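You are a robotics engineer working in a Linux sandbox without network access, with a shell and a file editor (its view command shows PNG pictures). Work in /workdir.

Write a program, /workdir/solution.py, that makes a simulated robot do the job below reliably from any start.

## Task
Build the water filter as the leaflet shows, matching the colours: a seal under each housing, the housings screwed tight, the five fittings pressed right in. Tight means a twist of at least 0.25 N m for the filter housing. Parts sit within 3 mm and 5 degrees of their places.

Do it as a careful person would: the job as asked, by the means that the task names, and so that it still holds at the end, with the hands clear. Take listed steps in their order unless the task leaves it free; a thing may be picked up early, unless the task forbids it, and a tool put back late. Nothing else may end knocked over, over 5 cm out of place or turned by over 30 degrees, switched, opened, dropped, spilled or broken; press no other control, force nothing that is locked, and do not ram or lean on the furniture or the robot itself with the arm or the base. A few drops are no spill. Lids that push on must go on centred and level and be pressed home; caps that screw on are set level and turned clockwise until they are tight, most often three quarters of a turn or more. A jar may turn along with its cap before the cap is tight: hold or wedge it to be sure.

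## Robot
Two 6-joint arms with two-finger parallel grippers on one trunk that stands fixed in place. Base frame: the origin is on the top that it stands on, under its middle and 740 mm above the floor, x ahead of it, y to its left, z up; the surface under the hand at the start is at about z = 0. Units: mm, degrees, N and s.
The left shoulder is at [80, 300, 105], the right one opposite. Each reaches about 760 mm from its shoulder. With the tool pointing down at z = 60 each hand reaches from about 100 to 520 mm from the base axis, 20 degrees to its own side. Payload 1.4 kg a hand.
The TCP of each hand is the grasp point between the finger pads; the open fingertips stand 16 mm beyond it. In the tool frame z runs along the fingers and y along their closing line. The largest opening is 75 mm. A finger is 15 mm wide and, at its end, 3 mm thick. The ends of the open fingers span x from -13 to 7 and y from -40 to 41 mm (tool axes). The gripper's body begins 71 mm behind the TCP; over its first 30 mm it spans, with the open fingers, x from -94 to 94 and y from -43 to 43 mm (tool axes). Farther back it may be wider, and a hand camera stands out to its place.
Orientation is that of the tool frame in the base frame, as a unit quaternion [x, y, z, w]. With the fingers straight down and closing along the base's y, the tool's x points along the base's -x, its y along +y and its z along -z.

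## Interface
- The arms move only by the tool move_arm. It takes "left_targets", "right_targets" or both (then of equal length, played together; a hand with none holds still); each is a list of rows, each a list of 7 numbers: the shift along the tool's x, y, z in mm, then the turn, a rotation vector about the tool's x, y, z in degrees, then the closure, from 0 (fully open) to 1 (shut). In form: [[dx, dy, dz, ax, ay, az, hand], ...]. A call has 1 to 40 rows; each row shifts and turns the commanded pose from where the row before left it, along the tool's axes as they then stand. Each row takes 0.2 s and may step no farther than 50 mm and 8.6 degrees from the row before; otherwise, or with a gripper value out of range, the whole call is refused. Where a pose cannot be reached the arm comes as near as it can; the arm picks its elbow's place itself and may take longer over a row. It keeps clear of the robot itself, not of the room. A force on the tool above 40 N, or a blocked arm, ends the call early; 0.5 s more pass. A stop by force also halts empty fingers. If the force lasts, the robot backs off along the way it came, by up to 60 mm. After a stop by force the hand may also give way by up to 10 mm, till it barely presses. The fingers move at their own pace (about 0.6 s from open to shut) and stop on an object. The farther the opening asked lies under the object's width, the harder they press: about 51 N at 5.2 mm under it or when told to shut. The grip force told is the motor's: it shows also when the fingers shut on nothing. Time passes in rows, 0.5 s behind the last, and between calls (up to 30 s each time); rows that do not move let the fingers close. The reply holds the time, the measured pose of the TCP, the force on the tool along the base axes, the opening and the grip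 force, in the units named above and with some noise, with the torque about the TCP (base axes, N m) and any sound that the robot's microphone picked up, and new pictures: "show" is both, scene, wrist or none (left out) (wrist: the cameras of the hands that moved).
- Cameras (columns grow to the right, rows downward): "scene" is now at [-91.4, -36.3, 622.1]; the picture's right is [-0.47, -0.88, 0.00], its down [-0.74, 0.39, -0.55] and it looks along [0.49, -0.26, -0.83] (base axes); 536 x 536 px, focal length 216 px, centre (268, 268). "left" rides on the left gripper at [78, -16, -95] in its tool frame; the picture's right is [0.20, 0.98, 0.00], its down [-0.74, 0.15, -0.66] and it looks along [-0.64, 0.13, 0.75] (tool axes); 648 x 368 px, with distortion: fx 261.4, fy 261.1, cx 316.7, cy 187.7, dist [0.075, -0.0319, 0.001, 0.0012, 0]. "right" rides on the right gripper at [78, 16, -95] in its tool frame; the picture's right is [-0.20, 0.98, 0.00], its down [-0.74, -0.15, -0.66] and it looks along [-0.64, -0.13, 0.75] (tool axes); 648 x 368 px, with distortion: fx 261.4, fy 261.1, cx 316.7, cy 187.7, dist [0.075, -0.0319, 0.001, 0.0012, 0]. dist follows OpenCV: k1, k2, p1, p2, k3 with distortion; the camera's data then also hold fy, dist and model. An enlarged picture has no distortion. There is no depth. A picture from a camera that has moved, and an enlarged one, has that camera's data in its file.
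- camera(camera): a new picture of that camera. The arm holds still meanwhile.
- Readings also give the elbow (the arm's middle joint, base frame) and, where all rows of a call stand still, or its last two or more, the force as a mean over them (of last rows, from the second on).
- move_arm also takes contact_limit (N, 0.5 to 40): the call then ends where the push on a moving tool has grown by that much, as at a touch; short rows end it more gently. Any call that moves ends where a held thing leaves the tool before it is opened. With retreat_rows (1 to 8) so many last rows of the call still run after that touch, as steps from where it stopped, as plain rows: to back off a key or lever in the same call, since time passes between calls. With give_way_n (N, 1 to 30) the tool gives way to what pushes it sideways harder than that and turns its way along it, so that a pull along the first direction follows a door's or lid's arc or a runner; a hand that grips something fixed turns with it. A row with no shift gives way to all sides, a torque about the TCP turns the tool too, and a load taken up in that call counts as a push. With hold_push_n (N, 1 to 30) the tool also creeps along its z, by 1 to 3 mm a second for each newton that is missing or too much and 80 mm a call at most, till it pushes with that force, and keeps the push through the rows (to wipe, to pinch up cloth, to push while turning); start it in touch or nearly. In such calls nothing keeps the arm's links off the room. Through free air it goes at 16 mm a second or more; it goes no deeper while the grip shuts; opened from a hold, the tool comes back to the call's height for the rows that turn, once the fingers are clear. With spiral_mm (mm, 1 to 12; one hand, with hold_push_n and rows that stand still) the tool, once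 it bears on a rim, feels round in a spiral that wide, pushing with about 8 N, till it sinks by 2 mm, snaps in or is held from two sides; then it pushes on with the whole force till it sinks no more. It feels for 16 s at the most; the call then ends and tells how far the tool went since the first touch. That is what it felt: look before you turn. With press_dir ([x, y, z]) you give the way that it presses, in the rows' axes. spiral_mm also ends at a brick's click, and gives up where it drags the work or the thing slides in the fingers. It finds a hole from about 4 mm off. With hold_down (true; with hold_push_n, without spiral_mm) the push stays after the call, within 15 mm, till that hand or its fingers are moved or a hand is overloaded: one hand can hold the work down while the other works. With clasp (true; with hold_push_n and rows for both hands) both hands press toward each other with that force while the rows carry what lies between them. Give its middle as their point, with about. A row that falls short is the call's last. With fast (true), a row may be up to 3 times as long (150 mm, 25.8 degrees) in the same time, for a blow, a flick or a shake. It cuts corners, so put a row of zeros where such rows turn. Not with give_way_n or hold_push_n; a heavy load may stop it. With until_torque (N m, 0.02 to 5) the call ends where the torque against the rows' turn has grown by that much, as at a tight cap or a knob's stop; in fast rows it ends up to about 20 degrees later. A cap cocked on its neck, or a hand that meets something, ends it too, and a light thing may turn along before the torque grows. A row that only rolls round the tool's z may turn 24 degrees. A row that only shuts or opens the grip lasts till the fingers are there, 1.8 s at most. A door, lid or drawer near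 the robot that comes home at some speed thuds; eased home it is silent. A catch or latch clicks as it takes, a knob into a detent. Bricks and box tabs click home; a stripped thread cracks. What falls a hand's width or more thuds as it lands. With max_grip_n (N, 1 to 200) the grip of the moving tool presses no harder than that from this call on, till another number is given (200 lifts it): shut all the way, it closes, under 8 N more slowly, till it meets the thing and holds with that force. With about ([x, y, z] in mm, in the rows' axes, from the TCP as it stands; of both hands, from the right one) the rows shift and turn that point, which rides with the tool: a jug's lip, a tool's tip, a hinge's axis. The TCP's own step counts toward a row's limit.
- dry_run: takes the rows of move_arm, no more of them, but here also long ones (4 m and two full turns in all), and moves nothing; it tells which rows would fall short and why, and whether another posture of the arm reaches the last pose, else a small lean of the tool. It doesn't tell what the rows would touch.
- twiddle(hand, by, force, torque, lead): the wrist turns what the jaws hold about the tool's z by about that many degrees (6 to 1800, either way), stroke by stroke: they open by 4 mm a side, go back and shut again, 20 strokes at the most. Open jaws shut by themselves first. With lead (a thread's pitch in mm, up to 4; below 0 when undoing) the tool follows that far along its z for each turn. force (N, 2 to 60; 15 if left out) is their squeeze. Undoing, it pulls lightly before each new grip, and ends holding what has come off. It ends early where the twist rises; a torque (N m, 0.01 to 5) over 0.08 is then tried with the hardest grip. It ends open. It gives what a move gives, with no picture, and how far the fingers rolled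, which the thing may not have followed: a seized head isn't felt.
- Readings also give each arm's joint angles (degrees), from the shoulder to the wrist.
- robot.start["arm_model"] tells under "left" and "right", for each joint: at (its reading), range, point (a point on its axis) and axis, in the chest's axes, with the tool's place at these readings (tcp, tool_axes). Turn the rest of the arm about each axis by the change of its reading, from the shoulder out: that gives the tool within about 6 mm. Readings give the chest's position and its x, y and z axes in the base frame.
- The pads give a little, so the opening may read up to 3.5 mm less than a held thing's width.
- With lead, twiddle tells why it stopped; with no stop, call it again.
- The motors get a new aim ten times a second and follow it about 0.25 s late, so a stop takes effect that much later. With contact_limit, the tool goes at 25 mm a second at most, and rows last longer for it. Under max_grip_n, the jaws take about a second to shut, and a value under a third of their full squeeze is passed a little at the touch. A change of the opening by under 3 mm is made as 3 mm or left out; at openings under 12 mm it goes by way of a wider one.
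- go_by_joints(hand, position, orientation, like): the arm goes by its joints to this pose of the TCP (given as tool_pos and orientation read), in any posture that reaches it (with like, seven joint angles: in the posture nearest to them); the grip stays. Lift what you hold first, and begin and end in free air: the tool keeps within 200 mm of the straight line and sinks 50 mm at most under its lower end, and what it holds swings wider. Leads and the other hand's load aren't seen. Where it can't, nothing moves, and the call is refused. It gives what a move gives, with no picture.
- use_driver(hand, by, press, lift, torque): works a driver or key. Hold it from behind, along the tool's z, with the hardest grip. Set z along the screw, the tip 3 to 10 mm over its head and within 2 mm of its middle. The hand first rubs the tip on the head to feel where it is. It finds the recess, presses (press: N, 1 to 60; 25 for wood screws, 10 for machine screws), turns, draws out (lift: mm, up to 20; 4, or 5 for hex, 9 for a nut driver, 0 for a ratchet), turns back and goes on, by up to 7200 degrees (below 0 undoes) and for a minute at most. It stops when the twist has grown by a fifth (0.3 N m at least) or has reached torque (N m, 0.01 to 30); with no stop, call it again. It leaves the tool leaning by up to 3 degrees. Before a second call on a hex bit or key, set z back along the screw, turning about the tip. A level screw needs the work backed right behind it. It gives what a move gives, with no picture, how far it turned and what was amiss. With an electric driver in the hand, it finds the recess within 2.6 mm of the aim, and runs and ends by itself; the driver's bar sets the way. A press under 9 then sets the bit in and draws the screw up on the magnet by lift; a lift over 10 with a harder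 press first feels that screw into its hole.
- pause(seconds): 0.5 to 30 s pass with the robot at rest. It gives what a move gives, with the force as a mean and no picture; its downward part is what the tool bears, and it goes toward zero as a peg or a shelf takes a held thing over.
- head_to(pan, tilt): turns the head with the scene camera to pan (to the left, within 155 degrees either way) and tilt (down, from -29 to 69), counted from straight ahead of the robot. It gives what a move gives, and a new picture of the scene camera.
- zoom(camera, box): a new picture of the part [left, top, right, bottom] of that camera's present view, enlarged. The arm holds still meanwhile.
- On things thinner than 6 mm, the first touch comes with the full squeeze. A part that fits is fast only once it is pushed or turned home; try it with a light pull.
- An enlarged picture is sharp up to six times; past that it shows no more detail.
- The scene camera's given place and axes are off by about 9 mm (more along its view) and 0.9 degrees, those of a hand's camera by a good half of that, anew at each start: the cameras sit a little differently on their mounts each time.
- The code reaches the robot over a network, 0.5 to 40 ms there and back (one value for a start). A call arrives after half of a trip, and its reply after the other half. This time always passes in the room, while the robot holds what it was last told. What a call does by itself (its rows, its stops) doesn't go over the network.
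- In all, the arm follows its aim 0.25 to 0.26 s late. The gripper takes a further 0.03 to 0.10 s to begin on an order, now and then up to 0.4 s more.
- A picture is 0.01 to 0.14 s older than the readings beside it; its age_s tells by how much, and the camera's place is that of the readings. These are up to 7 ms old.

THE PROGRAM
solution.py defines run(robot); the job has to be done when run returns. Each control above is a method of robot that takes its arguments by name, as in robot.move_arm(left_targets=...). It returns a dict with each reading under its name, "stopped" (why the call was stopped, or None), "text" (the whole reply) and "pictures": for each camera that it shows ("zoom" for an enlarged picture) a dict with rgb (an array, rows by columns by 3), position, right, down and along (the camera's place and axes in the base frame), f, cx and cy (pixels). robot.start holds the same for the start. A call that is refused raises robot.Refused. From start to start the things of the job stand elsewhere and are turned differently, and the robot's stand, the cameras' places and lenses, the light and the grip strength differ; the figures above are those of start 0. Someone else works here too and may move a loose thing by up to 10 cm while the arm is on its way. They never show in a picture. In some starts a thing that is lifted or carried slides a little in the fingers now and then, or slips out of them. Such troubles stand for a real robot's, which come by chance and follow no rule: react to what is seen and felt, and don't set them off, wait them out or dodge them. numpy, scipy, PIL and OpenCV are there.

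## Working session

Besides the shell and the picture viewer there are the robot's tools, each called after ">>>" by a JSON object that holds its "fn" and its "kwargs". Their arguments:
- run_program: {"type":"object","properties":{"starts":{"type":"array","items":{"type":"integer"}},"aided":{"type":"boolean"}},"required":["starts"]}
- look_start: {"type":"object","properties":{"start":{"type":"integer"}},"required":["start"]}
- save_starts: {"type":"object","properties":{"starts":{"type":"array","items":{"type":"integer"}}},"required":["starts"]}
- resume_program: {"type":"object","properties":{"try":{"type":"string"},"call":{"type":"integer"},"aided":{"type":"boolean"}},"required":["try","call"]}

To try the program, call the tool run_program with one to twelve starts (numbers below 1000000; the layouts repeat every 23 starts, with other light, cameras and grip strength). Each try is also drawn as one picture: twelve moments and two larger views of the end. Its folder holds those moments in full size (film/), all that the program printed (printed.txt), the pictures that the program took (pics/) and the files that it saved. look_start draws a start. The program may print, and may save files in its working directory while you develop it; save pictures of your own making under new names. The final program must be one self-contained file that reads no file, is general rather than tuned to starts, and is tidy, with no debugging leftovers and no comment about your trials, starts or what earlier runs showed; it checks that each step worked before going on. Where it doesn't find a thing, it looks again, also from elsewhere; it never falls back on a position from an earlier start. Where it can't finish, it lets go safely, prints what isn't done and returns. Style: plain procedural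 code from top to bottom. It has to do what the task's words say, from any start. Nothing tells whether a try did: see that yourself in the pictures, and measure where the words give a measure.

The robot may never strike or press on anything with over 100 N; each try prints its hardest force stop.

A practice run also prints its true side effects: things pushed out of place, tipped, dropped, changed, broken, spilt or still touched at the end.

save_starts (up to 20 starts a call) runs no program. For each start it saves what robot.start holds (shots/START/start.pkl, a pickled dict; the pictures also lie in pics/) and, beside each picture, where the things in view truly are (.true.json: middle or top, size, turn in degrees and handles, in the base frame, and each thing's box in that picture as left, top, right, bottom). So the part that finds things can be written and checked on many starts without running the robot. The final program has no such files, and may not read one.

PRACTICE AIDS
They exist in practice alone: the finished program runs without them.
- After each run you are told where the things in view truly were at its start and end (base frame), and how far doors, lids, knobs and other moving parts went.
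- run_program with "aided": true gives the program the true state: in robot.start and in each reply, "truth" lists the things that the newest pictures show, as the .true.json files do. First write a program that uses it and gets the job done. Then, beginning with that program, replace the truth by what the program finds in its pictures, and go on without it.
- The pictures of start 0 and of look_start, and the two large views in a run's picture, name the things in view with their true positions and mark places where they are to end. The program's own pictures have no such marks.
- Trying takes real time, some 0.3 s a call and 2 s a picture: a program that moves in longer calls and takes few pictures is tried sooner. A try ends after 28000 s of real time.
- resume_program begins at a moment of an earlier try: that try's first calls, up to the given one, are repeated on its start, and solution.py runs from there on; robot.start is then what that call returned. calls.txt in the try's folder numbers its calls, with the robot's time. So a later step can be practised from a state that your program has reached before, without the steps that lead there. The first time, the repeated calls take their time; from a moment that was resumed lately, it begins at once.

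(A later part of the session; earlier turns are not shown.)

View /workdir/runs/002_start1/pics/000_scene.png

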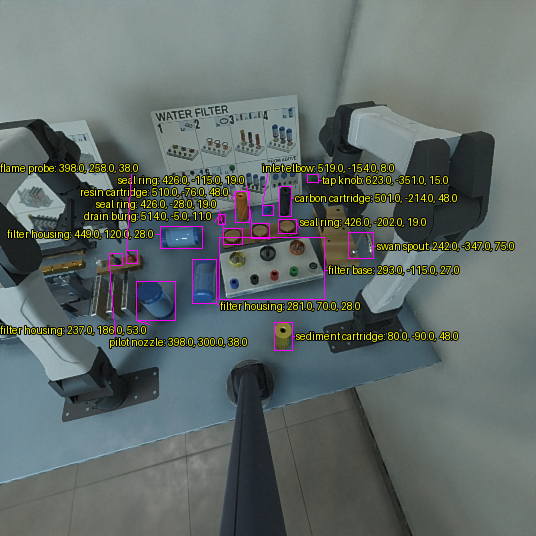

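```bash
cd /workdir; cat > tab.py <<'E'
import json,pickle,glob
for s in range(26):
    th={}
    d=pickle.load(open(f'shots/{s}/start.pkl','rb'))
    print('== start',s,'L',d['left_tool_pos'],'R',d['right_tool_pos'],'head',d['head pan, tilt'],'cam',d['pictures']['scene']['position'],d['pictures']['scene']['f'],d['pictures']['right']['f'], d['pictures']['right']['rgb'].shape,d['pictures']['scene']['rgb'].shape)
    for c in ['scene','left','right']:
        for t in json.load(open(f'shots/{s}/pics/000_{c}.true.json'))['things']:
            th[(t['name'],tuple(t['centre']))]=t
    for k in sorted(th):
        t=th[k]
        print('   %-20s'%t['name'],t['centre'],'yaw',t['yaw'],'tilt',t['tilt'],t['foot_top_z'], t['size'] if s<1 else '')
E
python3 tab.py | head -260
```

```text
== start 0 L [396.7, 294.7, 119.4] R [398.8, -294.6, 124.3] head [-27.8, 56.5] cam [-91.4 -36.3 622.1] 216.2 261.4 (368, 648, 3) (536, 536, 3)
   carbon cartridge     [463.0, -138.0, 48.0] yaw -157.0 tilt 0 [0.0, 95.0] [36.0, 36.0, 95.0]
   drain bung           [501.0, -388.0, 11.0] yaw 149.0 tilt 90 [0.0, 21.0] [21.0, 21.0, 32.0]
   filter base          [293.0, -329.0, 27.0] yaw -89.0 tilt 0 [0.0, 53.0] [270.0, 136.0, 53.0]
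   filter housing       [68.0, -138.0, 28.0] yaw -34.0 tilt 90 [0.0, 57.0] [57.0, 57.0, 106.0]
   filter housing       [285.0, -32.0, 28.0] yaw 89.0 tilt 90 [0.0, 57.0] [57.0, 57.0, 106.0]
   filter housing       [495.0, -49.0, 53.0] yaw 114.0 tilt 0 [0.0, 106.0] [57.0, 57.0, 106.0]
   inlet elbow          [468.0, -449.0, 8.0] yaw 57.0 tilt 90 [-2.0, 19.0] [18.0, 33.0, 41.0]
   jet manifold         [430.0, 300.0, 13.0] yaw -90.0 tilt 0 [0.0, 26.0] [190.0, 18.0, 26.0]
   pressure gauge       [588.0, -579.0, 19.0] yaw -166.0 tilt 0 [0.0, 37.0] [34.0, 34.0, 37.0]
   resin cartridge      [214.0, -130.0, 48.0] yaw -51.0 tilt 0 [0.0, 95.0] [36.0, 36.0, 95.0]
   seal ring            [426.0, -402.0, 19.0] yaw 90.0 tilt 0 [16.0, 21.0] [58.0, 58.0, 5.0]
   seal ring            [426.0, -315.0, 19.0] yaw 90.0 tilt 0 [16.0, 21.0] [58.0, 58.0, 5.0]
   seal ring            [426.0, -228.0, 19.0] yaw 90.0 tilt 0 [16.0, 21.0] [58.0, 58.0, 5.0]
   sediment cartridge   [390.0, -115.0, 48.0] yaw 70.0 tilt 0 [0.0, 95.0] [36.0, 36.0, 95.0]
   swan spout           [258.0, -560.0, 75.0] yaw -90.0 tilt 3 [5.0, 145.0] [20.0, 75.0, 136.0]
   tap knob             [164.0, -310.0, 15.0] yaw 177.0 tilt 90 [0.0, 30.0] [30.0, 30.0, 38.0]
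== start 1 L [396.8, 294.5, 121.2] R [307.2, -295.7, 126.2] head [-13.1, 58.1] cam [-86.4 -17.1 620. ] 253.5 261.4 (368, 648, 3) (536, 536, 3)
   carbon cartridge     [501.0, -214.0, 48.0] yaw 77.0 tilt 0 [0.0, 95.0] 
   drain bung           [514.0, -5.0, 11.0] yaw -12.0 tilt 90 [0.0, 21.0] 
   filter base          [293.0, -115.0, 27.0] yaw -90.0 tilt 0 [0.0, 53.0] 
   filter housing       [237.0, 186.0, 53.0] yaw 96.0 tilt 0 [0.0, 106.0] 
   filter housing       [281.0, 70.0, 28.0] yaw 170.0 tilt 90 [0.0, 57.0] 
   filter housing       [449.0, 120.0, 28.0] yaw -97.0 tilt 90 [0.0, 57.0] 
   flame probe          [398.0, 258.0, 38.0] yaw 90.0 tilt 0 [8.0, 68.0] 
   inlet elbow          [519.0, -154.0, 8.0] yaw 31.0 tilt 90 [-2.0, 19.0] 
   pilot nozzle         [398.0, 300.0, 38.0] yaw 90.0 tilt 0 [8.0, 68.0] 
   resin cartridge      [510.0, -76.0, 48.0] yaw 26.0 tilt 0 [0.0, 95.0] 
   seal ring            [426.0, -202.0, 19.0] yaw 90.0 tilt 0 [16.0, 21.0] 
   seal ring            [426.0, -115.0, 19.0] yaw 90.0 tilt 0 [16.0, 21.0] 
   seal ring            [426.0, -28.0, 19.0] yaw 90.0 tilt 0 [16.0, 21.0] 
   sediment cartridge   [80.0, -90.0, 48.0] yaw 79.0 tilt 0 [0.0, 95.0] 
   swan spout           [242.0, -347.0, 75.0] yaw -99.0 tilt 3 [6.0, 145.0] 
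   tap knob             [623.0, -351.0, 15.0] yaw 110.0 tilt 90 [0.0, 30.0] 
== start 2 L [396.4, 294.8, 114.4] R [398.6, -295.2, 120.4] head [-32.0, 49.9] cam [-87.7 -45.2 631.4] 221.0 261.4 (368, 648, 3) (536, 536, 3)
   carbon cartridge     [511.0, -309.0, 48.0] yaw -162.0 tilt 0 [0.0, 95.0] 
   drain bung           [176.0, -519.0, 11.0] yaw 175.0 tilt 90 [0.0, 21.0] 
   filter base          [293.0, -315.0, 27.0] yaw -90.0 tilt 0 [0.0, 53.0] 
   filter housing       [133.0, -130.0, 28.0] yaw -65.0 tilt 90 [0.0, 57.0] 
   filter housing       [286.0, -32.0, 28.0] yaw -10.0 tilt 90 [0.0, 57.0] 
   filter housing       [493.0, -13.0, 28.0] yaw 9.0 tilt 90 [0.0, 57.0] 
   inlet elbow          [198.0, -611.0, 8.0] yaw -175.0 tilt 90 [-2.0, 19.0] 
   jet manifold         [430.0, 300.0, 13.0] yaw -90.0 tilt 0 [0.0, 26.0] 
   resin cartridge      [515.0, -100.0, 48.0] yaw -167.0 tilt 0 [0.0, 95.0] 
   seal board           [429.0, -243.0, 9.0] yaw -88.0 tilt 0 [0.0, 19.0] 
   seal ring            [427.0, -156.0, 19.0] yaw 92.0 tilt 0 [16.0, 21.0] 
   seal ring            [429.0, -243.0, 19.0] yaw 92.0 tilt 0 [16.0, 21.0] 
   seal ring            [432.0, -330.0, 19.0] yaw 92.0 tilt 0 [16.0, 21.0] 
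   sediment cartridge   [250.0, -124.0, 48.0] yaw 71.0 tilt 0 [0.0, 95.0] 
   swan spout           [288.0, -579.0, 75.0] yaw -83.0 tilt 3 [6.0, 145.0] 
   tap knob             [433.0, -598.0, 12.0] yaw 39.0 tilt 60 [-13.0, 37.0] 
== start 3 L [397.9, 294.5, 111.0] R [399.8, -294.5, 124.6] head [-17.9, 62.6] cam [-93.9 -21.3 614.2] 234.0 261.4 (368, 648, 3) (536, 536, 3)
   carbon cartridge     [406.0, -3.0, 48.0] yaw -75.0 tilt 0 [0.0, 95.0] 
   drain bung           [350.0, -469.0, 11.0] yaw -59.0 tilt 90 [0.0, 21.0] 
   filter base          [293.0, -165.0, 27.0] yaw -90.0 tilt 0 [0.0, 53.0] 
   filter housing       [226.0, 73.0, 28.0] yaw -140.0 tilt 90 [0.0, 57.0] 
   filter housing       [354.0, 91.0, 53.0] yaw 104.0 tilt 0 [0.0, 106.0] 
   filter housing       [491.0, 158.0, 28.0] yaw 145.0 tilt 90 [0.0, 57.0] 
   inlet elbow          [285.0, -457.0, 8.0] yaw 59.0 tilt 90 [-2.0, 19.0] 
   pilot nozzle         [398.0, 250.0, 38.0] yaw 90.0 tilt 0 [8.0, 68.0] 
   probe block          [398.0, 250.0, 12.0] yaw -90.0 tilt 0 [0.0, 23.0] 
   resin cartridge      [487.0, 49.0, 48.0] yaw 32.0 tilt 0 [0.0, 95.0] 
   seal ring            [412.0, -248.0, 19.0] yaw 89.0 tilt 0 [16.0, 21.0] 
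   seal ring            [414.0, -161.0, 19.0] yaw 89.0 tilt 0 [16.0, 21.0] 
   seal ring            [417.0, -74.0, 19.0] yaw 89.0 tilt 0 [16.0, 21.0] 
   sediment cartridge   [160.0, -147.0, 48.0] yaw -81.0 tilt 0 [0.0, 95.0] 
   spark plug           [398.0, 292.0, 38.0] yaw 90.0 tilt 0 [8.0, 68.0] 
   tap knob             [396.0, -312.0, 15.0] yaw -93.0 tilt 90 [0.0, 30.0] 
== start 4 L [397.5, 295.4, 115.4] R [399.8, -294.6, 120.2] head [-17.5, 62.9] cam [-94.2 -20.8 613.9] 266.9 261.4 (368, 648, 3) (536, 536, 3)
   carbon cartridge     [499.0, -107.0, 48.0] yaw 161.0 tilt 0 [0.0, 95.0] 
   drain bung           [424.0, -299.0, 11.0] yaw 35.0 tilt 90 [0.0, 21.0] 
   filter base          [284.0, -103.0, 27.0] yaw 89.0 tilt 0 [0.0, 53.0] 
   filter housing       [148.0, 107.0, 28.0] yaw 104.0 tilt 90 [0.0, 57.0] 
   filter housing       [328.0, 110.0, 28.0] yaw -114.0 tilt 90 [0.0, 57.0] 
   filter housing       [445.0, 140.0, 28.0] yaw -94.0 tilt 90 [0.0, 57.0] 
   flame probe          [398.0, 258.0, 38.0] yaw 90.0 tilt 0 [8.0, 68.0] 
   inlet elbow          [505.0, -200.0, 8.0] yaw 85.0 tilt 90 [-2.0, 19.0] 
   pilot nozzle         [398.0, 300.0, 38.0] yaw 90.0 tilt 0 [8.0, 68.0] 
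   pressure gauge       [431.0, -371.0, 19.0] yaw -4.0 tilt 0 [0.0, 37.0] 
   resin cartridge      [150.0, -27.0, 48.0] yaw -9.0 tilt 0 [0.0, 95.0] 
   seal ring            [415.0, -212.0, 19.0] yaw 89.0 tilt 0 [16.0, 21.0] 
   seal ring            [416.0, -125.0, 19.0] yaw 89.0 tilt 0 [16.0, 21.0] 
   seal ring            [418.0, -38.0, 19.0] yaw 89.0 tilt 0 [16.0, 21.0] 
   sediment cartridge   [545.0, 181.0, 48.0] yaw -142.0 tilt 0 [0.0, 95.0] 
   swan spout           [133.0, -378.0, 75.0] yaw -84.0 tilt 3 [5.0, 145.0] 
== start 5 L [398.7, 294.6, 116.3] R [400.0, -294.9, 120.8] head [-26.5, 61.7] cam [-96.7 -31.5 615.3] 237.7 261.4 (368, 648, 3) (536, 536, 3)
   carbon cartridge     [500.0, -153.0, 48.0] yaw 125.0 tilt 0 [0.0, 95.0] 
   drain bung           [134.0, -187.0, 11.0] yaw -53.0 tilt 90 [0.0, 21.0] 
   filter base          [302.0, -221.0, 27.0] yaw -89.0 tilt 0 [0.0, 53.0] 
   filter housing       [145.0, 2.0, 28.0] yaw -35.0 tilt 90 [0.0, 57.0] 
   filter housing       [277.0, 0.0, 53.0] yaw 99.0 tilt 0 [0.0, 106.0] 
   filter housing       [412.0, 86.0, 28.0] yaw -4.0 tilt 90 [0.0, 57.0] 
   inlet elbow          [362.0, -510.0, 8.0] yaw -51.0 tilt 90 [-2.0, 19.0] 
   pressure gauge       [485.0, -396.0, 19.0] yaw 123.0 tilt 0 [0.0, 37.0] 
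   resin cartridge      [280.0, 93.0, 48.0] yaw 108.0 tilt 0 [0.0, 95.0] 
   seal ring            [423.0, -127.0, 19.0] yaw 90.0 tilt 0 [16.0, 21.0] 
   seal ring            [424.0, -214.0, 19.0] yaw 90.0 tilt 0 [16.0, 21.0] 
   seal ring            [425.0, -301.0, 19.0] yaw 90.0 tilt 0 [16.0, 21.0] 
   sediment cartridge   [432.0, -39.0, 48.0] yaw 92.0 tilt 0 [0.0, 95.0] 
   spark plug           [398.0, 242.0, 38.0] yaw 90.0 tilt 0 [8.0, 68.0] 
   swan spout           [124.0, -494.0, 75.0] yaw -83.0 tilt 3 [5.0, 145.0] 
   tap knob             [506.0, -222.0, 15.0] yaw -31.0 tilt 90 [0.0, 30.0] 
== start 6 L [398.3, 293.8, 115.9] R [398.0, -295.5, 120.9] head [-13.2, 58.8] cam [-87.3 -17.1 619. ] 273.1 261.4 (368, 648, 3) (536, 536, 3)
   carbon cartridge     [137.0, 150.0, 48.0] yaw 60.0 tilt 0 [0.0, 95.0] 
   drain bung           [584.0, -369.0, 11.0] yaw -78.0 tilt 90 [0.0, 21.0] 
   filter base          [300.0, -82.0, 27.0] yaw -92.0 tilt 0 [0.0, 53.0] 
   filter housing       [157.0, 34.0, 53.0] yaw 96.0 tilt 0 [0.0, 106.0] 
   filter housing       [299.0, 161.0, 28.0] yaw 63.0 tilt 90 [0.0, 57.0] 
   filter housing       [479.0, 109.0, 28.0] yaw -146.0 tilt 90 [0.0, 57.0] 
   flame probe          [398.0, 258.0, 38.0] yaw 90.0 tilt 0 [8.0, 68.0] 
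   inlet elbow          [512.0, -207.0, 8.0] yaw 10.0 tilt 90 [-2.0, 19.0] 
   pilot nozzle         [398.0, 300.0, 38.0] yaw 90.0 tilt 0 [8.0, 68.0] 
   resin cartridge      [163.0, -215.0, 48.0] yaw 52.0 tilt 0 [0.0, 95.0] 
   seal ring            [428.0, -216.0, 19.0] yaw 88.0 tilt 0 [16.0, 21.0] 
   seal ring            [430.0, -129.0, 19.0] yaw 88.0 tilt 0 [16.0, 21.0] 
   seal ring            [432.0, -42.0, 19.0] yaw 88.0 tilt 0 [16.0, 21.0] 
   sediment cartridge   [176.0, -150.0, 48.0] yaw 89.0 tilt 0 [0.0, 95.0] 
   swan spout           [213.0, -375.0, 75.0] yaw -83.0 tilt 3 [6.0, 145.0] 
   tap knob             [487.0, -332.0, 15.0] yaw 71.0 tilt 90 [0.0, 30.0] 
== start 7 L [399.1, 294.8, 115.2] R [398.0, -294.4, 120.5] head [-10.6, 54.6] cam [-81.4 -14.7 624.7] 278.0 261.4 (368, 648, 3) (536, 536, 3)
   carbon cartridge     [89.0, -5.0, 48.0] yaw 149.0 tilt 0 [0.0, 95.0] 
   drain bung           [126.0, -217.0, 11.0] yaw 13.0 tilt 90 [0.0, 21.0] 
   filter base          [290.0, -123.0, 27.0] yaw -89.0 tilt 0 [0.0, 53.0] 
   filter housing       [154.0, 157.0, 28.0] yaw 16.0 tilt 90 [0.0, 57.0] 
   filter housing       [292.0, 187.0, 28.0] yaw 175.0 tilt 90 [0.0, 57.0] 
   filter housing       [425.0, 132.0, 28.0] yaw -90.0 tilt 90 [0.0, 57.0] 
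   inlet elbow          [486.0, -290.0, 8.0] yaw -68.0 tilt 90 [-2.0, 19.0] 
   pilot nozzle         [398.0, 300.0, 38.0] yaw 90.0 tilt 0 [8.0, 68.0] 
   pressure gauge       [532.0, -360.0, 19.0] yaw -109.0 tilt 0 [0.0, 37.0] 
   resin cartridge      [330.0, 87.0, 48.0] yaw 114.0 tilt 0 [0.0, 95.0] 
   seal ring            [468.0, -78.0, 19.0] yaw 90.0 tilt 0 [16.0, 21.0] 
   seal ring            [468.0, 9.0, 19.0] yaw 90.0 tilt 0 [16.0, 21.0] 
   seal ring            [469.0, -165.0, 19.0] yaw 90.0 tilt 0 [16.0, 21.0] 
   sediment cartridge   [151.0, -32.0, 48.0] yaw -78.0 tilt 0 [0.0, 95.0] 
   swan spout           [232.0, -358.0, 75.0] yaw -92.0 tilt 3 [5.0, 145.0] 
   tap knob             [311.0, -418.0, 15.0] yaw -7.0 tilt 90 [0.0, 30.0] 
== start 8 L [399.6, 294.4, 110.2] R [396.6, -294.8, 121.8] head [-12.2, 57.4] cam [-85.2 -16.2 620.9] 241.7 261.4 (368, 648, 3) (536, 536, 3)
   carbon cartridge     [376.0, 60.0, 48.0] yaw 9.0 tilt 0 [0.0, 95.0] 
   drain bung           [341.0, -170.0, 11.0] yaw 72.0 tilt 90 [0.0, 21.0] 
   filter base          [218.0, -122.0, 27.0] yaw 100.0 tilt 0 [0.0, 53.0] 
   filter housing       [197.0, 192.0, 28.0] yaw 10.0 tilt 90 [0.0, 57.0] 
   filter housing       [313.0, 169.0, 28.0] yaw -119.0 tilt 90 [0.0, 57.0] 
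   filter housing       [450.0, 110.0, 53.0] yaw 93.0 tilt 0 [0.0, 106.0] 
   inlet elbow          [510.0, -409.0, 8.0] yaw -46.0 tilt 90 [-2.0, 19.0] 
   pilot nozzle         [398.0, 300.0, 38.0] yaw 90.0 tilt 0 [8.0, 68.0] 
   pressure gauge       [358.0, -422.0, 19.0] yaw 69.0 tilt 0 [0.0, 37.0] 
   resin cartridge      [464.0, 203.0, 48.0] yaw 88.0 tilt 0 [0.0, 95.0] 
   seal ring            [406.0, -205.0, 19.0] yaw 87.0 tilt 0 [16.0, 21.0] 
   seal ring            [411.0, -118.0, 19.0] yaw 87.0 tilt 0 [16.0, 21.0] 
   seal ring            [416.0, -32.0, 19.0] yaw 87.0 tilt 0 [16.0, 21.0] 
   sediment cartridge   [286.0, 68.0, 48.0] yaw -26.0 tilt 0 [0.0, 95.0] 
   swan spout           [258.0, -360.0, 75.0] yaw -90.0 tilt 3 [6.0, 145.0] 
   tap knob             [425.0, -421.0, 15.0] yaw 11.0 tilt 90 [0.0, 30.0] 
== start 9 L [398.7, 295.1, 117.6] R [399.1, -294.9, 120.3] head [-14.3, 57.5] cam [-86.1 -18.8 620.7] 275.4 261.4 (368, 648, 3) (536, 536, 3)
   carbon cartridge     [478.0, 18.0, 48.0] yaw -82.0 tilt 0 [0.0, 95.0] 
   drain bung           [514.0, -150.0, 11.0] yaw -80.0 tilt 90 [0.0, 21.0] 
   filter base          [293.0, -165.0, 27.0] yaw -90.0 tilt 0 [0.0, 53.0] 
   filter housing       [246.0, 99.0, 28.0] yaw 23.0 tilt 90 [0.0, 57.0] 
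   filter housing       [412.0, 10.0, 28.0] yaw 90.0 tilt 90 [0.0, 57.0] 
   filter housing       [428.0, 109.0, 53.0] yaw 100.0 tilt 0 [0.0, 106.0] 
   inlet elbow          [207.0, -339.0, 8.0] yaw -61.0 tilt 90 [-2.0, 19.0] 
   pressure gauge       [493.0, -314.0, 19.0] yaw -64.0 tilt 0 [0.0, 37.0] 
   resin cartridge      [135.0, -63.0, 48.0] yaw 61.0 tilt 0 [0.0, 95.0] 
   seal ring            [426.0, -252.0, 19.0] yaw 90.0 tilt 0 [16.0, 21.0] 
   seal ring            [426.0, -165.0, 19.0] yaw 90.0 tilt 0 [16.0, 21.0] 
   seal ring            [426.0, -78.0, 19.0] yaw 90.0 tilt 0 [16.0, 21.0] 
   sediment cartridge   [502.0, 168.0, 48.0] yaw 16.0 tilt 0 [0.0, 95.0] 
   spark plug           [398.0, 292.0, 38.0] yaw 90.0 tilt 0 [8.0, 68.0] 
   swan spout           [276.0, -427.0, 75.0] yaw -99.0 tilt 3 [6.0, 145.0] 
   tap knob             [505.0, -236.0, 15.0] yaw 68.0 tilt 90 [0.0, 30.0] 
== start 10 L [398.2, 296.0, 125.4] R [398.5, -294.5, 125.4] head [-31.4, 63.4] cam [-101.7  -35.7  613.3] 236.2 261.4 (368, 648, 3) (536, 536, 3)
   carbon cartridge     [190.0, -273.0, 48.0] yaw 178.0 tilt 0 [0.0, 95.0] 
   drain bung           [156.0, -506.0, 11.0] yaw -8.0 tilt 90 [0.0, 21.0] 
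   filter base          [307.0, -318.0, 27.0] yaw -91.0 tilt 0 [0.0, 53.0] 
   filter housing       [124.0, -78.0, 28.0] yaw -121.0 tilt 90 [0.0, 57.0] 
   filter housing       [295.0, -21.0, 28.0] yaw -12.0 tilt 90 [0.0, 57.0] 
   filter housing       [474.0, -24.0, 28.0] yaw -7.0 tilt 90 [0.0, 57.0] 
   inlet elbow          [362.0, -621.0, 8.0] yaw 164.0 tilt 90 [-2.0, 19.0] 
   jet manifold         [430.0, 300.0, 13.0] yaw -90.0 tilt 0 [0.0, 26.0] 
   pressure gauge       [536.0, -610.0, 19.0] yaw -98.0 tilt 0 [0.0, 37.0] 
   resin cartridge      [316.0, -138.0, 48.0] yaw -44.0 tilt 0 [0.0, 95.0] 
   seal ring            [441.0, -420.0, 19.0] yaw 88.0 tilt 0 [16.0, 21.0] 
   seal ring            [444.0, -334.0, 19.0] yaw 88.0 tilt 0 [16.0, 21.0] 
   seal ring            [447.0, -247.0, 19.0] yaw 88.0 tilt 0 [16.0, 21.0] 
   sediment cartridge   [127.0, -211.0, 48.0] yaw -133.0 tilt 0 [0.0, 95.0] 
   swan spout           [258.0, -560.0, 75.0] yaw -90.0 tilt 3 [6.0, 145.0] 
   tap knob             [192.0, -452.0, 15.0] yaw -51.0 tilt 90 [0.0, 30.0] 
== start 11 L [399.2, 294.5, 114.7] R [398.3, -295.0, 120.1] head [-9.2, 53.3] cam [-79.6 -13.  626.5] 230.8 261.4 (368, 648, 3) (536, 536, 3)
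   carbon cartridge     [461.0, 101.0, 48.0] yaw 177.0 tilt 0 [0.0, 95.0] 
   drain bung           [498.0, -179.0, 11.0] yaw 47.0 tilt 90 [0.0, 21.0] 
   filter base          [273.0, -119.0, 27.0] yaw 86.0 tilt 0 [0.0, 53.0] 
   filter housing       [109.0, 77.0, 28.0] yaw 64.0 tilt 90 [0.0, 57.0] 
   filter housing       [257.0, 160.0, 53.0] yaw 115.0 tilt 0 [0.0, 106.0] 
   filter housing       [365.0, 129.0, 28.0] yaw 110.0 tilt 90 [0.0, 57.0] 
   inlet elbow          [392.0, -412.0, 8.0] yaw 39.0 tilt 90 [-2.0, 19.0] 
   pilot nozzle         [398.0, 300.0, 38.0] yaw 90.0 tilt 0 [8.0, 68.0] 
   pressure gauge       [500.0, -272.0, 19.0] yaw -32.0 tilt 0 [0.0, 37.0] 
   resin cartridge      [501.0, -54.0, 48.0] yaw 35.0 tilt 0 [0.0, 95.0] 
   seal ring            [421.0, -185.0, 19.0] yaw 90.0 tilt 0 [16.0, 21.0] 
   seal ring            [421.0, -98.0, 19.0] yaw 90.0 tilt 0 [16.0, 21.0] 
   seal ring            [421.0, -11.0, 19.0] yaw 90.0 tilt 0 [16.0, 21.0] 
   sediment cartridge   [141.0, -137.0, 48.0] yaw -39.0 tilt 0 [0.0, 95.0] 
   swan spout           [258.0, -360.0, 75.0] yaw -90.0 tilt 3 [5.0, 145.0] 
   tap knob             [559.0, -389.0, 15.0] yaw 50.0 tilt 90 [0.0, 30.0] 
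== start 12 L [395.9, 294.5, 121.3] R [398.1, -294.9, 120.6] head [-16.2, 63.7] cam [-94.7 -19.  613. ] 218.2 261.4 (368, 648, 3) (536, 536, 3)
   carbon cartridge     [265.0, 59.0, 48.0] yaw 130.0 tilt 0 [0.0, 95.0] 
   drain bung           [190.0, -197.0, 11.0] yaw 71.0 tilt 90 [0.0, 21.0] 
   filter base          [298.0, -150.0, 27.0] yaw -93.0 tilt 0 [0.0, 53.0] 
   filter housing       [126.0, -33.0, 28.0] yaw 165.0 tilt 90 [0.0, 57.0] 
   filter housing       [430.0, 46.0, 28.0] yaw 95.0 tilt 90 [0.0, 57.0] 
   filter housing       [544.0, 155.0, 28.0] yaw -162.0 tilt 90 [0.0, 57.0] 
   inlet elbow          [426.0, -429.0, 8.0] yaw 69.0 tilt 90 [-2.0, 19.0] 
   pilot nozzle         [398.0, 250.0, 38.0] yaw 90.0 tilt 0 [8.0, 68.0] 
   pressure gauge       [495.0, -274.0, 19.0] yaw -99.0 tilt 0 [0.0, 37.0] 
   resin cartridge      [112.0, -155.0, 48.0] yaw 12.0 tilt 0 [0.0, 95.0] 
   seal ring            [426.0, -252.0, 19.0] yaw 90.0 tilt 0 [16.0, 21.0] 
   seal ring            [426.0, -165.0, 19.0] yaw 90.0 tilt 0 [16.0, 21.0] 
   seal ring            [426.0, -78.0, 19.0] yaw 90.0 tilt 0 [16.0, 21.0] 
   sediment cartridge   [506.0, 73.0, 48.0] yaw 111.0 tilt 0 [0.0, 95.0] 
   spark plug           [398.0, 292.0, 38.0] yaw 90.0 tilt 0 [8.0, 68.0] 
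   tap knob             [503.0, -179.0, 15.0] yaw -128.0 tilt 90 [0.0, 30.0] 
== start 13 L [397.1, 294.5, 115.0] R [398.2, -295.3, 120.6] head [-9.9, 63.1] cam [-92.2 -11.8 613.6] 277.1 261.4 (368, 648, 3) (536, 536, 3)
   carbon cartridge     [494.0, 102.0, 48.0] yaw -139.0 tilt 0 [0.0, 95.0] 
   drain bung           [390.0, -404.0, 11.0] yaw 36.0 tilt 90 [0.0, 21.0] 
   filter base          [215.0, -94.0, 27.0] yaw 178.0 tilt 0 [0.0, 53.0] 
   filter housing       [119.0, 154.0, 28.0] yaw -145.0 tilt 90 [0.0, 57.0] 
   filter housing       [239.0, 65.0, 53.0] yaw 121.0 tilt 0 [0.0, 106.0] 
   filter housing       [501.0, 190.0, 28.0] yaw 22.0 tilt 90 [0.0, 57.0] 
   inlet elbow          [322.0, -409.0, 8.0] yaw 10.0 tilt 90 [-2.0, 19.0] 
   pilot nozzle         [398.0, 300.0, 38.0] yaw 90.0 tilt 0 [8.0, 68.0] 
   pressure gauge       [173.0, -274.0, 19.0] yaw -111.0 tilt 0 [0.0, 37.0] 
   resin cartridge      [324.0, 68.0, 48.0] yaw 56.0 tilt 0 [0.0, 95.0] 
   seal ring            [436.0, -13.0, 19.0] yaw 91.0 tilt 0 [16.0, 21.0] 
   seal ring            [438.0, -100.0, 19.0] yaw 91.0 tilt 0 [16.0, 21.0] 
   seal ring            [440.0, -187.0, 19.0] yaw 91.0 tilt 0 [16.0, 21.0] 
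   sediment cartridge   [398.0, 71.0, 48.0] yaw -138.0 tilt 0 [0.0, 95.0] 
   swan spout           [286.0, -355.0, 75.0] yaw -84.0 tilt 3 [6.0, 145.0] 
   tap knob             [463.0, -425.0, 15.0] yaw -38.0 tilt 90 [0.0, 30.0] 
== start 14 L [398.3, 294.9, 115.2] R [398.4, -294.4, 120.0] head [-8.5, 58.7] cam [-86.1 -11.  619.2] 205.9 261.4 (368, 648, 3) (536, 536, 3)
   carbon cartridge     [398.0, 120.0, 48.0] yaw 88.0 tilt 0 [0.0, 95.0] 
   drain bung           [149.0, -208.0, 11.0] yaw 130.0 tilt 90 [0.0, 21.0] 
   filter base          [303.0, -120.0, 27.0] yaw -88.0 tilt 0 [0.0, 53.0] 
   filter housing       [262.0, 88.0, 28.0] yaw -35.0 tilt 90 [0.0, 57.0] 
   filter housing       [285.0, 179.0, 28.0] yaw 174.0 tilt 90 [0.0, 57.0] 
   filter housing       [492.0, 95.0, 28.0] yaw 89.0 tilt 90 [0.0, 57.0] 
   inlet elbow          [167.0, -295.0, 8.0] yaw 179.0 tilt 90 [-2.0, 19.0] 
   pilot nozzle         [398.0, 300.0, 38.0] yaw 90.0 tilt 0 [8.0, 68.0] 
   pressure gauge       [147.0, -42.0, 19.0] yaw 142.0 tilt 0 [0.0, 37.0] 
   resin cartridge      [101.0, 124.0, 48.0] yaw -78.0 tilt 0 [0.0, 95.0] 
   seal ring            [449.0, -57.0, 19.0] yaw 92.0 tilt 0 [16.0, 21.0] 
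   seal ring            [452.0, -144.0, 19.0] yaw 92.0 tilt 0 [16.0, 21.0] 
   seal ring            [454.0, -231.0, 19.0] yaw 92.0 tilt 0 [16.0, 21.0] 
   sediment cartridge   [511.0, 216.0, 48.0] yaw -23.0 tilt 0 [0.0, 95.0] 
   swan spout           [270.0, -362.0, 75.0] yaw -96.0 tilt 3 [6.0, 145.0] 
   tap knob             [238.0, -311.0, 15.0] yaw -7.0 tilt 90 [0.0, 30.0] 
== start 15 L [397.0, 294.6, 115.7] R [397.8, -294.6, 121.5] head [-12.5, 58.8] cam [-87.1 -16.2 619.1] 252.7 261.4 (368, 648, 3) (536, 536, 3)
   carbon cartridge     [105.0, -11.0, 48.0] yaw -17.0 tilt 0 [0.0, 95.0] 
   drain bung           [185.0, -122.0, 11.0] yaw -10.0 tilt 90 [0.0, 21.0] 
   filter base          [293.0, -115.0, 27.0] yaw -90.0 tilt 0 [0.0, 53.0] 
   filter housing       [261.0, 174.0, 28.0] yaw 69.0 tilt 90 [0.0, 57.0] Traceback (most recent call last):
  File "/workdir/tab.py", line 5, in <module>
    print('== start',s,'L',d['left_tool_pos'],'R',d['right_tool_pos'],'head',d['head pan, tilt'],'cam',d['pictures']['scene']['position'],d['pictures']['scene']['f'],d['pictures']['right']['f'], d['pictures']['right']['rgb'].shape,d['pictures']['scene']['rgb'].shape)
    ~~~~~^^^^^^^^^^^^^^^^^^^^^^^^^^^^^^^^^^^^^^^^^^^^^^^^^^^^^^^^^^^^^^^^^^^^^^^^^^^^^^^^^^^^^^^^^^^^^^^^^^^^^^^^^^^^^^^^^^^^^^^^^^^^^^^^^^^^^^^^^^^^^^^^^^^^^^^^^^^^^^^^^^^^^^^^^^^^^^^^^^^^^^^^^^^^^^^^^^^^^^^^^^^^^^^^^^^^^^^^^^^^^^^^^^^^^^^^^^^^^^^^^^^^^^^^^^^^^^^^^^
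BrokenPipeError: [Errno 32] Broken pipe
```

```bash
cd /workdir; python3 tab.py | tail -n +261; python3 -c "
import cv2,scipy,numpy,PIL;print(cv2.__version__,scipy.__version__,numpy.__version__,PIL.__version__)"; python3 -c "import matplotlib" ; python3 -c "import torch"; python3 -c "import sklearn"; which gcc g++ cc; python3 -c "import mujoco"; lscpu | head -40
```

```text
   filter housing       [373.0, 93.0, 28.0] yaw -178.0 tilt 90 [0.0, 57.0] 
   filter housing       [489.0, 183.0, 28.0] yaw -109.0 tilt 90 [0.0, 57.0] 
   inlet elbow          [176.0, -297.0, 8.0] yaw -154.0 tilt 90 [-2.0, 19.0] 
   pilot nozzle         [398.0, 300.0, 38.0] yaw 90.0 tilt 0 [8.0, 68.0] 
   pressure gauge       [441.0, -373.0, 27.0] yaw 10.0 tilt 0 [8.0, 45.0] 
   resin cartridge      [122.0, -114.0, 48.0] yaw -163.0 tilt 0 [0.0, 95.0] 
   seal ring            [417.0, -207.0, 19.0] yaw 87.0 tilt 0 [16.0, 21.0] 
   seal ring            [423.0, -120.0, 19.0] yaw 87.0 tilt 0 [16.0, 21.0] 
   seal ring            [428.0, -34.0, 19.0] yaw 87.0 tilt 0 [16.0, 21.0] 
   sediment cartridge   [165.0, 54.0, 48.0] yaw -97.0 tilt 0 [0.0, 95.0] 
   swan spout           [231.0, -377.0, 75.0] yaw -89.0 tilt 3 [6.0, 145.0] 
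   tap knob             [502.0, -257.0, 15.0] yaw -71.0 tilt 90 [0.0, 30.0] 
== start 16 L [391.7, 294.1, 120.0] R [398.2, -294.6, 121.7] head [-7.2, 61.0] cam [-88.9  -9.  616.2] 270.2 261.4 (368, 648, 3) (536, 536, 3)
   carbon cartridge     [493.0, -95.0, 48.0] yaw -173.0 tilt 0 [0.0, 95.0] 
   drain bung           [294.0, -419.0, 11.0] yaw -19.0 tilt 90 [0.0, 21.0] 
   filter base          [299.0, -102.0, 27.0] yaw -87.0 tilt 0 [0.0, 53.0] 
   filter housing       [170.0, 162.0, 28.0] yaw 116.0 tilt 90 [0.0, 57.0] 
   filter housing       [303.0, 148.0, 28.0] yaw -84.0 tilt 90 [0.0, 57.0] 
   filter housing       [494.0, 216.0, 28.0] yaw 32.0 tilt 90 [0.0, 57.0] 
   inlet elbow          [497.0, -256.0, 8.0] yaw -2.0 tilt 90 [-2.0, 19.0] 
   pilot nozzle         [398.0, 300.0, 38.0] yaw 90.0 tilt 0 [8.0, 68.0] 
   pressure gauge       [401.0, -399.0, 19.0] yaw -29.0 tilt 0 [0.0, 37.0] 
   resin cartridge      [440.0, 57.0, 48.0] yaw -17.0 tilt 0 [0.0, 95.0] 
   seal ring            [426.0, -202.0, 19.0] yaw 90.0 tilt 0 [16.0, 21.0] 
   seal ring            [426.0, -115.0, 19.0] yaw 90.0 tilt 0 [16.0, 21.0] 
   seal ring            [426.0, -28.0, 19.0] yaw 90.0 tilt 0 [16.0, 21.0] 
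   sediment cartridge   [123.0, -70.0, 48.0] yaw -106.0 tilt 0 [0.0, 95.0] 
   swan spout           [268.0, -336.0, 75.0] yaw -95.0 tilt 3 [5.0, 145.0] 
   tap knob             [466.0, -409.0, 15.0] yaw -39.0 tilt 90 [0.0, 30.0] 
== start 17 L [398.2, 295.2, 125.9] R [398.7, -294.4, 110.1] head [-32.9, 56.2] cam [-94.6 -42.4 622.4] 259.6 261.4 (368, 648, 3) (536, 536, 3)
   carbon cartridge     [243.0, -85.0, 48.0] yaw -174.0 tilt 0 [0.0, 95.0] 
   drain bung           [506.0, -437.0, 11.0] yaw -103.0 tilt 90 [0.0, 21.0] 
   filter base          [251.0, -321.0, 27.0] yaw -90.0 tilt 0 [0.0, 53.0] 
   filter housing       [120.0, -129.0, 28.0] yaw 21.0 tilt 90 [0.0, 57.0] 
   filter housing       [325.0, -24.0, 53.0] yaw 93.0 tilt 0 [0.0, 106.0] 
   filter housing       [406.0, -29.0, 53.0] yaw 80.0 tilt 0 [0.0, 106.0] 
   inlet elbow          [435.0, -609.0, 8.0] yaw -5.0 tilt 90 [-2.0, 19.0] 
   pressure gauge       [58.0, -428.0, 19.0] yaw 107.0 tilt 0 [0.0, 37.0] 
   resin cartridge      [486.0, -28.0, 48.0] yaw 80.0 tilt 0 [0.0, 95.0] 
   seal board           [406.0, -331.0, 9.0] yaw -90.0 tilt 0 [0.0, 19.0] 
   seal ring            [405.0, -418.0, 19.0] yaw 90.0 tilt 0 [16.0, 21.0] 
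   seal ring            [406.0, -331.0, 19.0] yaw 90.0 tilt 0 [16.0, 21.0] 
   seal ring            [406.0, -244.0, 19.0] yaw 90.0 tilt 0 [16.0, 21.0] 
   sediment cartridge   [309.0, -139.0, 48.0] yaw 54.0 tilt 0 [0.0, 95.0] 
   swan spout           [247.0, -561.0, 75.0] yaw -91.0 tilt 3 [5.0, 145.0] 
   tap knob             [516.0, -576.0, 15.0] yaw -139.0 tilt 90 [0.0, 30.0] 
== start 18 L [396.8, 295.0, 114.2] R [398.6, -295.1, 120.0] head [-15.5, 59.6] cam [-89.  -19.6 618.1] 232.0 261.4 (368, 648, 3) (536, 536, 3)
   carbon cartridge     [158.0, -59.0, 48.0] yaw 118.0 tilt 0 [0.0, 95.0] 
   drain bung           [217.0, -320.0, 11.0] yaw -127.0 tilt 90 [0.0, 21.0] 
   filter base          [302.0, -126.0, 27.0] yaw -92.0 tilt 0 [0.0, 53.0] 
   filter housing       [157.0, 98.0, 28.0] yaw -3.0 tilt 90 [0.0, 57.0] 
   filter housing       [331.0, 147.0, 28.0] yaw 8.0 tilt 90 [0.0, 57.0] 
   filter housing       [471.0, 137.0, 28.0] yaw 54.0 tilt 90 [0.0, 57.0] 
   flame probe          [398.0, 258.0, 38.0] yaw 90.0 tilt 0 [8.0, 68.0] 
   inlet elbow          [388.0, -415.0, 8.0] yaw 110.0 tilt 90 [-2.0, 19.0] 
   pilot nozzle         [398.0, 300.0, 38.0] yaw 90.0 tilt 0 [8.0, 68.0] 
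   pressure gauge       [503.0, -76.0, 19.0] yaw -76.0 tilt 0 [0.0, 37.0] 
   resin cartridge      [158.0, -141.0, 48.0] yaw 61.0 tilt 0 [0.0, 95.0] 
   seal ring            [428.0, 12.0, 19.0] yaw 92.0 tilt 0 [16.0, 21.0] 
   seal ring            [431.0, -75.0, 19.0] yaw 92.0 tilt 0 [16.0, 21.0] 
   seal ring            [434.0, -162.0, 19.0] yaw 92.0 tilt 0 [16.0, 21.0] 
   sediment cartridge   [160.0, 182.0, 48.0] yaw -54.0 tilt 0 [0.0, 95.0] 
   swan spout           [296.0, -357.0, 75.0] yaw -92.0 tilt 3 [6.0, 145.0] 
== start 19 L [397.0, 294.9, 119.3] R [399.4, -294.5, 124.3] head [-16.2, 57.9] cam [-87.2 -21.1 620.1] 239.3 261.4 (368, 648, 3) (536, 536, 3)
   carbon cartridge     [387.0, 164.0, 48.0] yaw 34.0 tilt 0 [0.0, 95.0] 
   drain bung           [509.0, -362.0, 11.0] yaw 176.0 tilt 90 [0.0, 21.0] 
   filter base          [195.0, -144.0, 27.0] yaw 166.0 tilt 0 [0.0, 53.0] 
   filter housing       [101.0, 103.0, 28.0] yaw -11.0 tilt 90 [0.0, 57.0] 
   filter housing       [378.0, 93.0, 53.0] yaw 85.0 tilt 0 [0.0, 106.0] 
   filter housing       [497.0, 187.0, 28.0] yaw 171.0 tilt 90 [0.0, 57.0] 
   inlet elbow          [192.0, -312.0, 8.0] yaw -101.0 tilt 90 [-2.0, 19.0] 
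   pilot nozzle         [398.0, 300.0, 38.0] yaw 90.0 tilt 0 [8.0, 68.0] 
   pressure gauge       [522.0, -430.0, 19.0] yaw 148.0 tilt 0 [0.0, 37.0] 
   resin cartridge      [300.0, 159.0, 48.0] yaw 28.0 tilt 0 [0.0, 95.0] 
   seal ring            [416.0, -176.0, 19.0] yaw 90.0 tilt 0 [16.0, 21.0] 
   seal ring            [417.0, -89.0, 19.0] yaw 90.0 tilt 0 [16.0, 21.0] 
   seal ring            [417.0, -2.0, 19.0] yaw 90.0 tilt 0 [16.0, 21.0] 
   sediment cartridge   [176.0, 22.0, 48.0] yaw 154.0 tilt 0 [0.0, 95.0] 
   swan spout           [240.0, -365.0, 75.0] yaw -85.0 tilt 3 [6.0, 145.0] 
   tap knob             [493.0, -168.0, 15.0] yaw 175.0 tilt 90 [0.0, 30.0] 
== start 20 L [399.2, 294.6, 113.0] R [398.0, -294.5, 122.7] head [-16.3, 58.3] cam [-87.8 -21.1 619.6] 228.1 261.4 (368, 648, 3) (536, 536, 3)
   carbon cartridge     [155.0, -246.0, 48.0] yaw -150.0 tilt 0 [0.0, 95.0] 
   filter base          [293.0, -217.0, 27.0] yaw -92.0 tilt 0 [0.0, 53.0] 
   filter housing       [102.0, 108.0, 28.0] yaw -76.0 tilt 90 [0.0, 57.0] 
   filter housing       [335.0, -11.0, 28.0] yaw -12.0 tilt 90 [0.0, 57.0] 
   filter housing       [481.0, 42.0, 28.0] yaw 113.0 tilt 90 [0.0, 57.0] 
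   inlet elbow          [346.0, -531.0, 8.0] yaw -156.0 tilt 90 [-2.0, 19.0] 
   pilot nozzle         [398.0, 200.0, 38.0] yaw 90.0 tilt 0 [8.0, 68.0] 
   pressure gauge       [503.0, -197.0, 19.0] yaw 180.0 tilt 0 [0.0, 37.0] 
   resin cartridge      [98.0, -164.0, 48.0] yaw 58.0 tilt 0 [0.0, 95.0] 
   seal ring            [414.0, -133.0, 19.0] yaw 94.0 tilt 0 [16.0, 21.0] 
   seal ring            [419.0, -220.0, 19.0] yaw 94.0 tilt 0 [16.0, 21.0] 
   seal ring            [425.0, -307.0, 19.0] yaw 94.0 tilt 0 [16.0, 21.0] 
   sediment cartridge   [223.0, 31.0, 48.0] yaw -177.0 tilt 0 [0.0, 95.0] 
   spark plug           [398.0, 242.0, 38.0] yaw 90.0 tilt 0 [8.0, 68.0] 
   swan spout           [259.0, -460.0, 75.0] yaw -88.0 tilt 3 [6.0, 145.0] 
   tap knob             [457.0, -506.0, 15.0] yaw 122.0 tilt 90 [0.0, 30.0] 
== start 21 L [398.1, 294.3, 120.9] R [398.6, -294.2, 124.7] head [-23.0, 56.2] cam [-88.3 -30.5 622.5] 215.0 261.4 (368, 648, 3) (536, 536, 3)
   carbon cartridge     [473.0, -55.0, 48.0] yaw 138.0 tilt 0 [0.0, 95.0] 
   drain bung           [171.0, -183.0, 11.0] yaw -51.0 tilt 90 [0.0, 21.0] 
   filter base          [287.0, -206.0, 27.0] yaw -87.0 tilt 0 [0.0, 53.0] 
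   filter housing       [134.0, 83.0, 28.0] yaw 51.0 tilt 90 [0.0, 57.0] 
   filter housing       [318.0, 25.0, 53.0] yaw 103.0 tilt 0 [0.0, 106.0] 
   filter housing       [451.0, 25.0, 28.0] yaw 172.0 tilt 90 [0.0, 57.0] 
   inlet elbow          [494.0, -529.0, 8.0] yaw -8.0 tilt 90 [-2.0, 19.0] 
   pilot nozzle         [398.0, 200.0, 38.0] yaw 90.0 tilt 0 [8.0, 68.0] 
   pressure gauge       [505.0, -295.0, 19.0] yaw -16.0 tilt 0 [0.0, 37.0] 
   resin cartridge      [508.0, -203.0, 48.0] yaw 112.0 tilt 0 [0.0, 95.0] 
   seal ring            [426.0, -302.0, 19.0] yaw 90.0 tilt 0 [16.0, 21.0] 
   seal ring            [426.0, -215.0, 19.0] yaw 90.0 tilt 0 [16.0, 21.0] 
   seal ring            [426.0, -128.0, 19.0] yaw 90.0 tilt 0 [16.0, 21.0] 
   sediment cartridge   [106.0, -177.0, 48.0] yaw -109.0 tilt 0 [0.0, 95.0] 
   spark plug           [398.0, 242.0, 38.0] yaw 90.0 tilt 0 [8.0, 68.0] 
   swan spout           [206.0, -496.0, 75.0] yaw -84.0 tilt 3 [6.0, 145.0] 
== start 22 L [398.1, 294.5, 115.7] R [399.1, -295.6, 120.6] head [-11.1, 52.5] cam [-79.1 -16.  627.7] 201.6 261.4 (368, 648, 3) (536, 536, 3)
   carbon cartridge     [512.0, 23.0, 48.0] yaw 30.0 tilt 0 [0.0, 95.0] 
   drain bung           [494.0, -111.0, 11.0] yaw -88.0 tilt 90 [0.0, 21.0] 
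   filter base          [293.0, -115.0, 27.0] yaw -90.0 tilt 0 [0.0, 53.0] 
   filter housing       [144.0, 61.0, 28.0] yaw -22.0 tilt 90 [0.0, 57.0] 
   filter housing       [362.0, 106.0, 28.0] yaw 146.0 tilt 90 [0.0, 57.0] 
   filter housing       [475.0, 154.0, 28.0] yaw 40.0 tilt 90 [0.0, 57.0] 
   inlet elbow          [499.0, -261.0, 8.0] yaw -90.0 tilt 90 [-2.0, 19.0] 
   pilot nozzle         [398.0, 300.0, 38.0] yaw 90.0 tilt 0 [8.0, 68.0] 
   pressure gauge       [609.0, -357.0, 19.0] yaw -109.0 tilt 0 [0.0, 37.0] 
   resin cartridge      [273.0, 86.0, 48.0] yaw -132.0 tilt 0 [0.0, 95.0] 
   seal ring            [426.0, -202.0, 19.0] yaw 90.0 tilt 0 [16.0, 21.0] 
   seal ring            [426.0, -115.0, 19.0] yaw 90.0 tilt 0 [16.0, 21.0] 
   seal ring            [426.0, -28.0, 19.0] yaw 90.0 tilt 0 [16.0, 21.0] 
   sediment cartridge   [138.0, -73.0, 48.0] yaw 131.0 tilt 0 [0.0, 95.0] 
   swan spout           [258.0, -360.0, 75.0] yaw -90.0 tilt 3 [5.0, 145.0] 
   tap knob             [413.0, -408.0, 15.0] yaw -66.0 tilt 90 [0.0, 30.0] 
== start 23 L [397.2, 294.6, 119.6] R [398.5, -294.5, 124.4] head [-27.5, 59.9] cam [-95.2 -33.9 617.6] 209.2 261.4 (368, 648, 3) (536, 536, 3)
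   carbon cartridge     [463.0, -138.0, 48.0] yaw -157.0 tilt 0 [0.0, 95.0] 
   drain bung           [501.0, -388.0, 11.0] yaw 149.0 tilt 90 [0.0, 21.0] 
   filter base          [293.0, -329.0, 27.0] yaw -89.0 tilt 0 [0.0, 53.0] 
   filter housing       [68.0, -138.0, 28.0] yaw -34.0 tilt 90 [0.0, 57.0] 
   filter housing       [285.0, -32.0, 28.0] yaw 89.0 tilt 90 [0.0, 57.0] 
   filter housing       [495.0, -49.0, 53.0] yaw 114.0 tilt 0 [0.0, 106.0] 
   inlet elbow          [468.0, -449.0, 8.0] yaw 57.0 tilt 90 [-2.0, 19.0] 
   jet manifold         [430.0, 300.0, 13.0] yaw -90.0 tilt 0 [0.0, 26.0] 
   pressure gauge       [588.0, -579.0, 19.0] yaw -166.0 tilt 0 [0.0, 37.0] 
   resin cartridge      [214.0, -130.0, 48.0] yaw -51.0 tilt 0 [0.0, 95.0] 
   seal ring            [426.0, -402.0, 19.0] yaw 90.0 tilt 0 [16.0, 21.0] 
   seal ring            [426.0, -315.0, 19.0] yaw 90.0 tilt 0 [16.0, 21.0] 
   seal ring            [426.0, -228.0, 19.0] yaw 90.0 tilt 0 [16.0, 21.0] 
   sediment cartridge   [390.0, -115.0, 48.0] yaw 70.0 tilt 0 [0.0, 95.0] 
   swan spout           [258.0, -560.0, 75.0] yaw -90.0 tilt 3 [5.0, 145.0] 
   tap knob             [164.0, -310.0, 15.0] yaw 177.0 tilt 90 [0.0, 30.0] 
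== start 24 L [396.9, 294.4, 121.3] R [307.3, -295.6, 126.2] head [-11.1, 55.0] cam [-82.1 -15.4 624.1] 259.5 261.4 (368, 648, 3) (536, 536, 3)
   carbon cartridge     [501.0, -214.0, 48.0] yaw 77.0 tilt 0 [0.0, 95.0] 
   drain bung           [514.0, -5.0, 11.0] yaw -12.0 tilt 90 [0.0, 21.0] 
   filter base          [293.0, -115.0, 27.0] yaw -90.0 tilt 0 [0.0, 53.0] 
   filter housing       [237.0, 186.0, 53.0] yaw 96.0 tilt 0 [0.0, 106.0] 
   filter housing       [281.0, 70.0, 28.0] yaw 170.0 tilt 90 [0.0, 57.0] 
   filter housing       [449.0, 120.0, 28.0] yaw -97.0 tilt 90 [0.0, 57.0] 
   flame probe          [398.0, 258.0, 38.0] yaw 90.0 tilt 0 [8.0, 68.0] 
   inlet elbow          [519.0, -154.0, 8.0] yaw 31.0 tilt 90 [-2.0, 19.0] 
   pilot nozzle         [398.0, 300.0, 38.0] yaw 90.0 tilt 0 [8.0, 68.0] 
   resin cartridge      [510.0, -76.0, 48.0] yaw 26.0 tilt 0 [0.0, 95.0] 
   seal ring            [426.0, -202.0, 19.0] yaw 90.0 tilt 0 [16.0, 21.0] 
   seal ring            [426.0, -115.0, 19.0] yaw 90.0 tilt 0 [16.0, 21.0] 
   seal ring            [426.0, -28.0, 19.0] yaw 90.0 tilt 0 [16.0, 21.0] 
   sediment cartridge   [80.0, -90.0, 48.0] yaw 79.0 tilt 0 [0.0, 95.0] 
   swan spout           [242.0, -347.0, 75.0] yaw -99.0 tilt 3 [6.0, 145.0] 
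   tap knob             [623.0, -351.0, 15.0] yaw 110.0 tilt 90 [0.0, 30.0] 
== start 25 L [396.5, 294.6, 114.6] R [398.5, -295.1, 120.1] head [-28.4, 49.4] cam [-84.5 -40.9 632.3] 200.1 261.4 (368, 648, 3) (536, 536, 3)
   carbon cartridge     [511.0, -309.0, 48.0] yaw -162.0 tilt 0 [0.0, 95.0] 
   drain bung           [176.0, -519.0, 11.0] yaw 175.0 tilt 90 [0.0, 21.0] 
   filter base          [293.0, -315.0, 27.0] yaw -90.0 tilt 0 [0.0, 53.0] 
   filter housing       [133.0, -130.0, 28.0] yaw -65.0 tilt 90 [0.0, 57.0] 
   filter housing       [286.0, -32.0, 28.0] yaw -10.0 tilt 90 [0.0, 57.0] 
   filter housing       [493.0, -13.0, 28.0] yaw 9.0 tilt 90 [0.0, 57.0] 
   inlet elbow          [198.0, -611.0, 8.0] yaw -175.0 tilt 90 [-2.0, 19.0] 
   jet manifold         [430.0, 300.0, 13.0] yaw -90.0 tilt 0 [0.0, 26.0] 
   resin cartridge      [515.0, -100.0, 48.0] yaw -167.0 tilt 0 [0.0, 95.0] 
   seal board           [429.0, -243.0, 9.0] yaw -88.0 tilt 0 [0.0, 19.0] 
   seal ring            [427.0, -156.0, 19.0] yaw 92.0 tilt 0 [16.0, 21.0] 
   seal ring            [429.0, -243.0, 19.0] yaw 92.0 tilt 0 [16.0, 21.0] 
   seal ring            [432.0, -330.0, 19.0] yaw 92.0 tilt 0 [16.0, 21.0] 
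   sediment cartridge   [250.0, -124.0, 48.0] yaw 71.0 tilt 0 [0.0, 95.0] 
   swan spout           [288.0, -579.0, 75.0] yaw -83.0 tilt 3 [6.0, 145.0] 
   tap knob             [433.0, -598.0, 12.0] yaw 39.0 tilt 60 [-13.0, 37.0] 
4.12.0 1.16.1 2.3.5 12.3.0Traceback (most recent call last):
  File "<string>", line 1, in <module>
    import matplotlib
ModuleNotFoundError: No module named 'matplotlib'
Traceback (most recent call last):
  File "<string>", line 1, in <module>
    import torch
ModuleNotFoundError: No module named 'torch'
Traceback (most recent call last):
  File "<string>", line 1, in <module>
    import sklearn
ModuleNotFoundError: No module named 'sklearn'
which: no gcc in (/usr/local/sbin:/usr/local/bin:/usr/sbin:/usr/bin:/sbin:/bin)
which: no g++ in (/usr/local/sbin:/usr/local/bin:/usr/sbin:/usr/bin:/sbin:/bin)
which: no cc in (/usr/local/sbin:/usr/local/bin:/usr/sbin:/usr/bin:/sbin:/bin)
bash: lscpu: command not found
```

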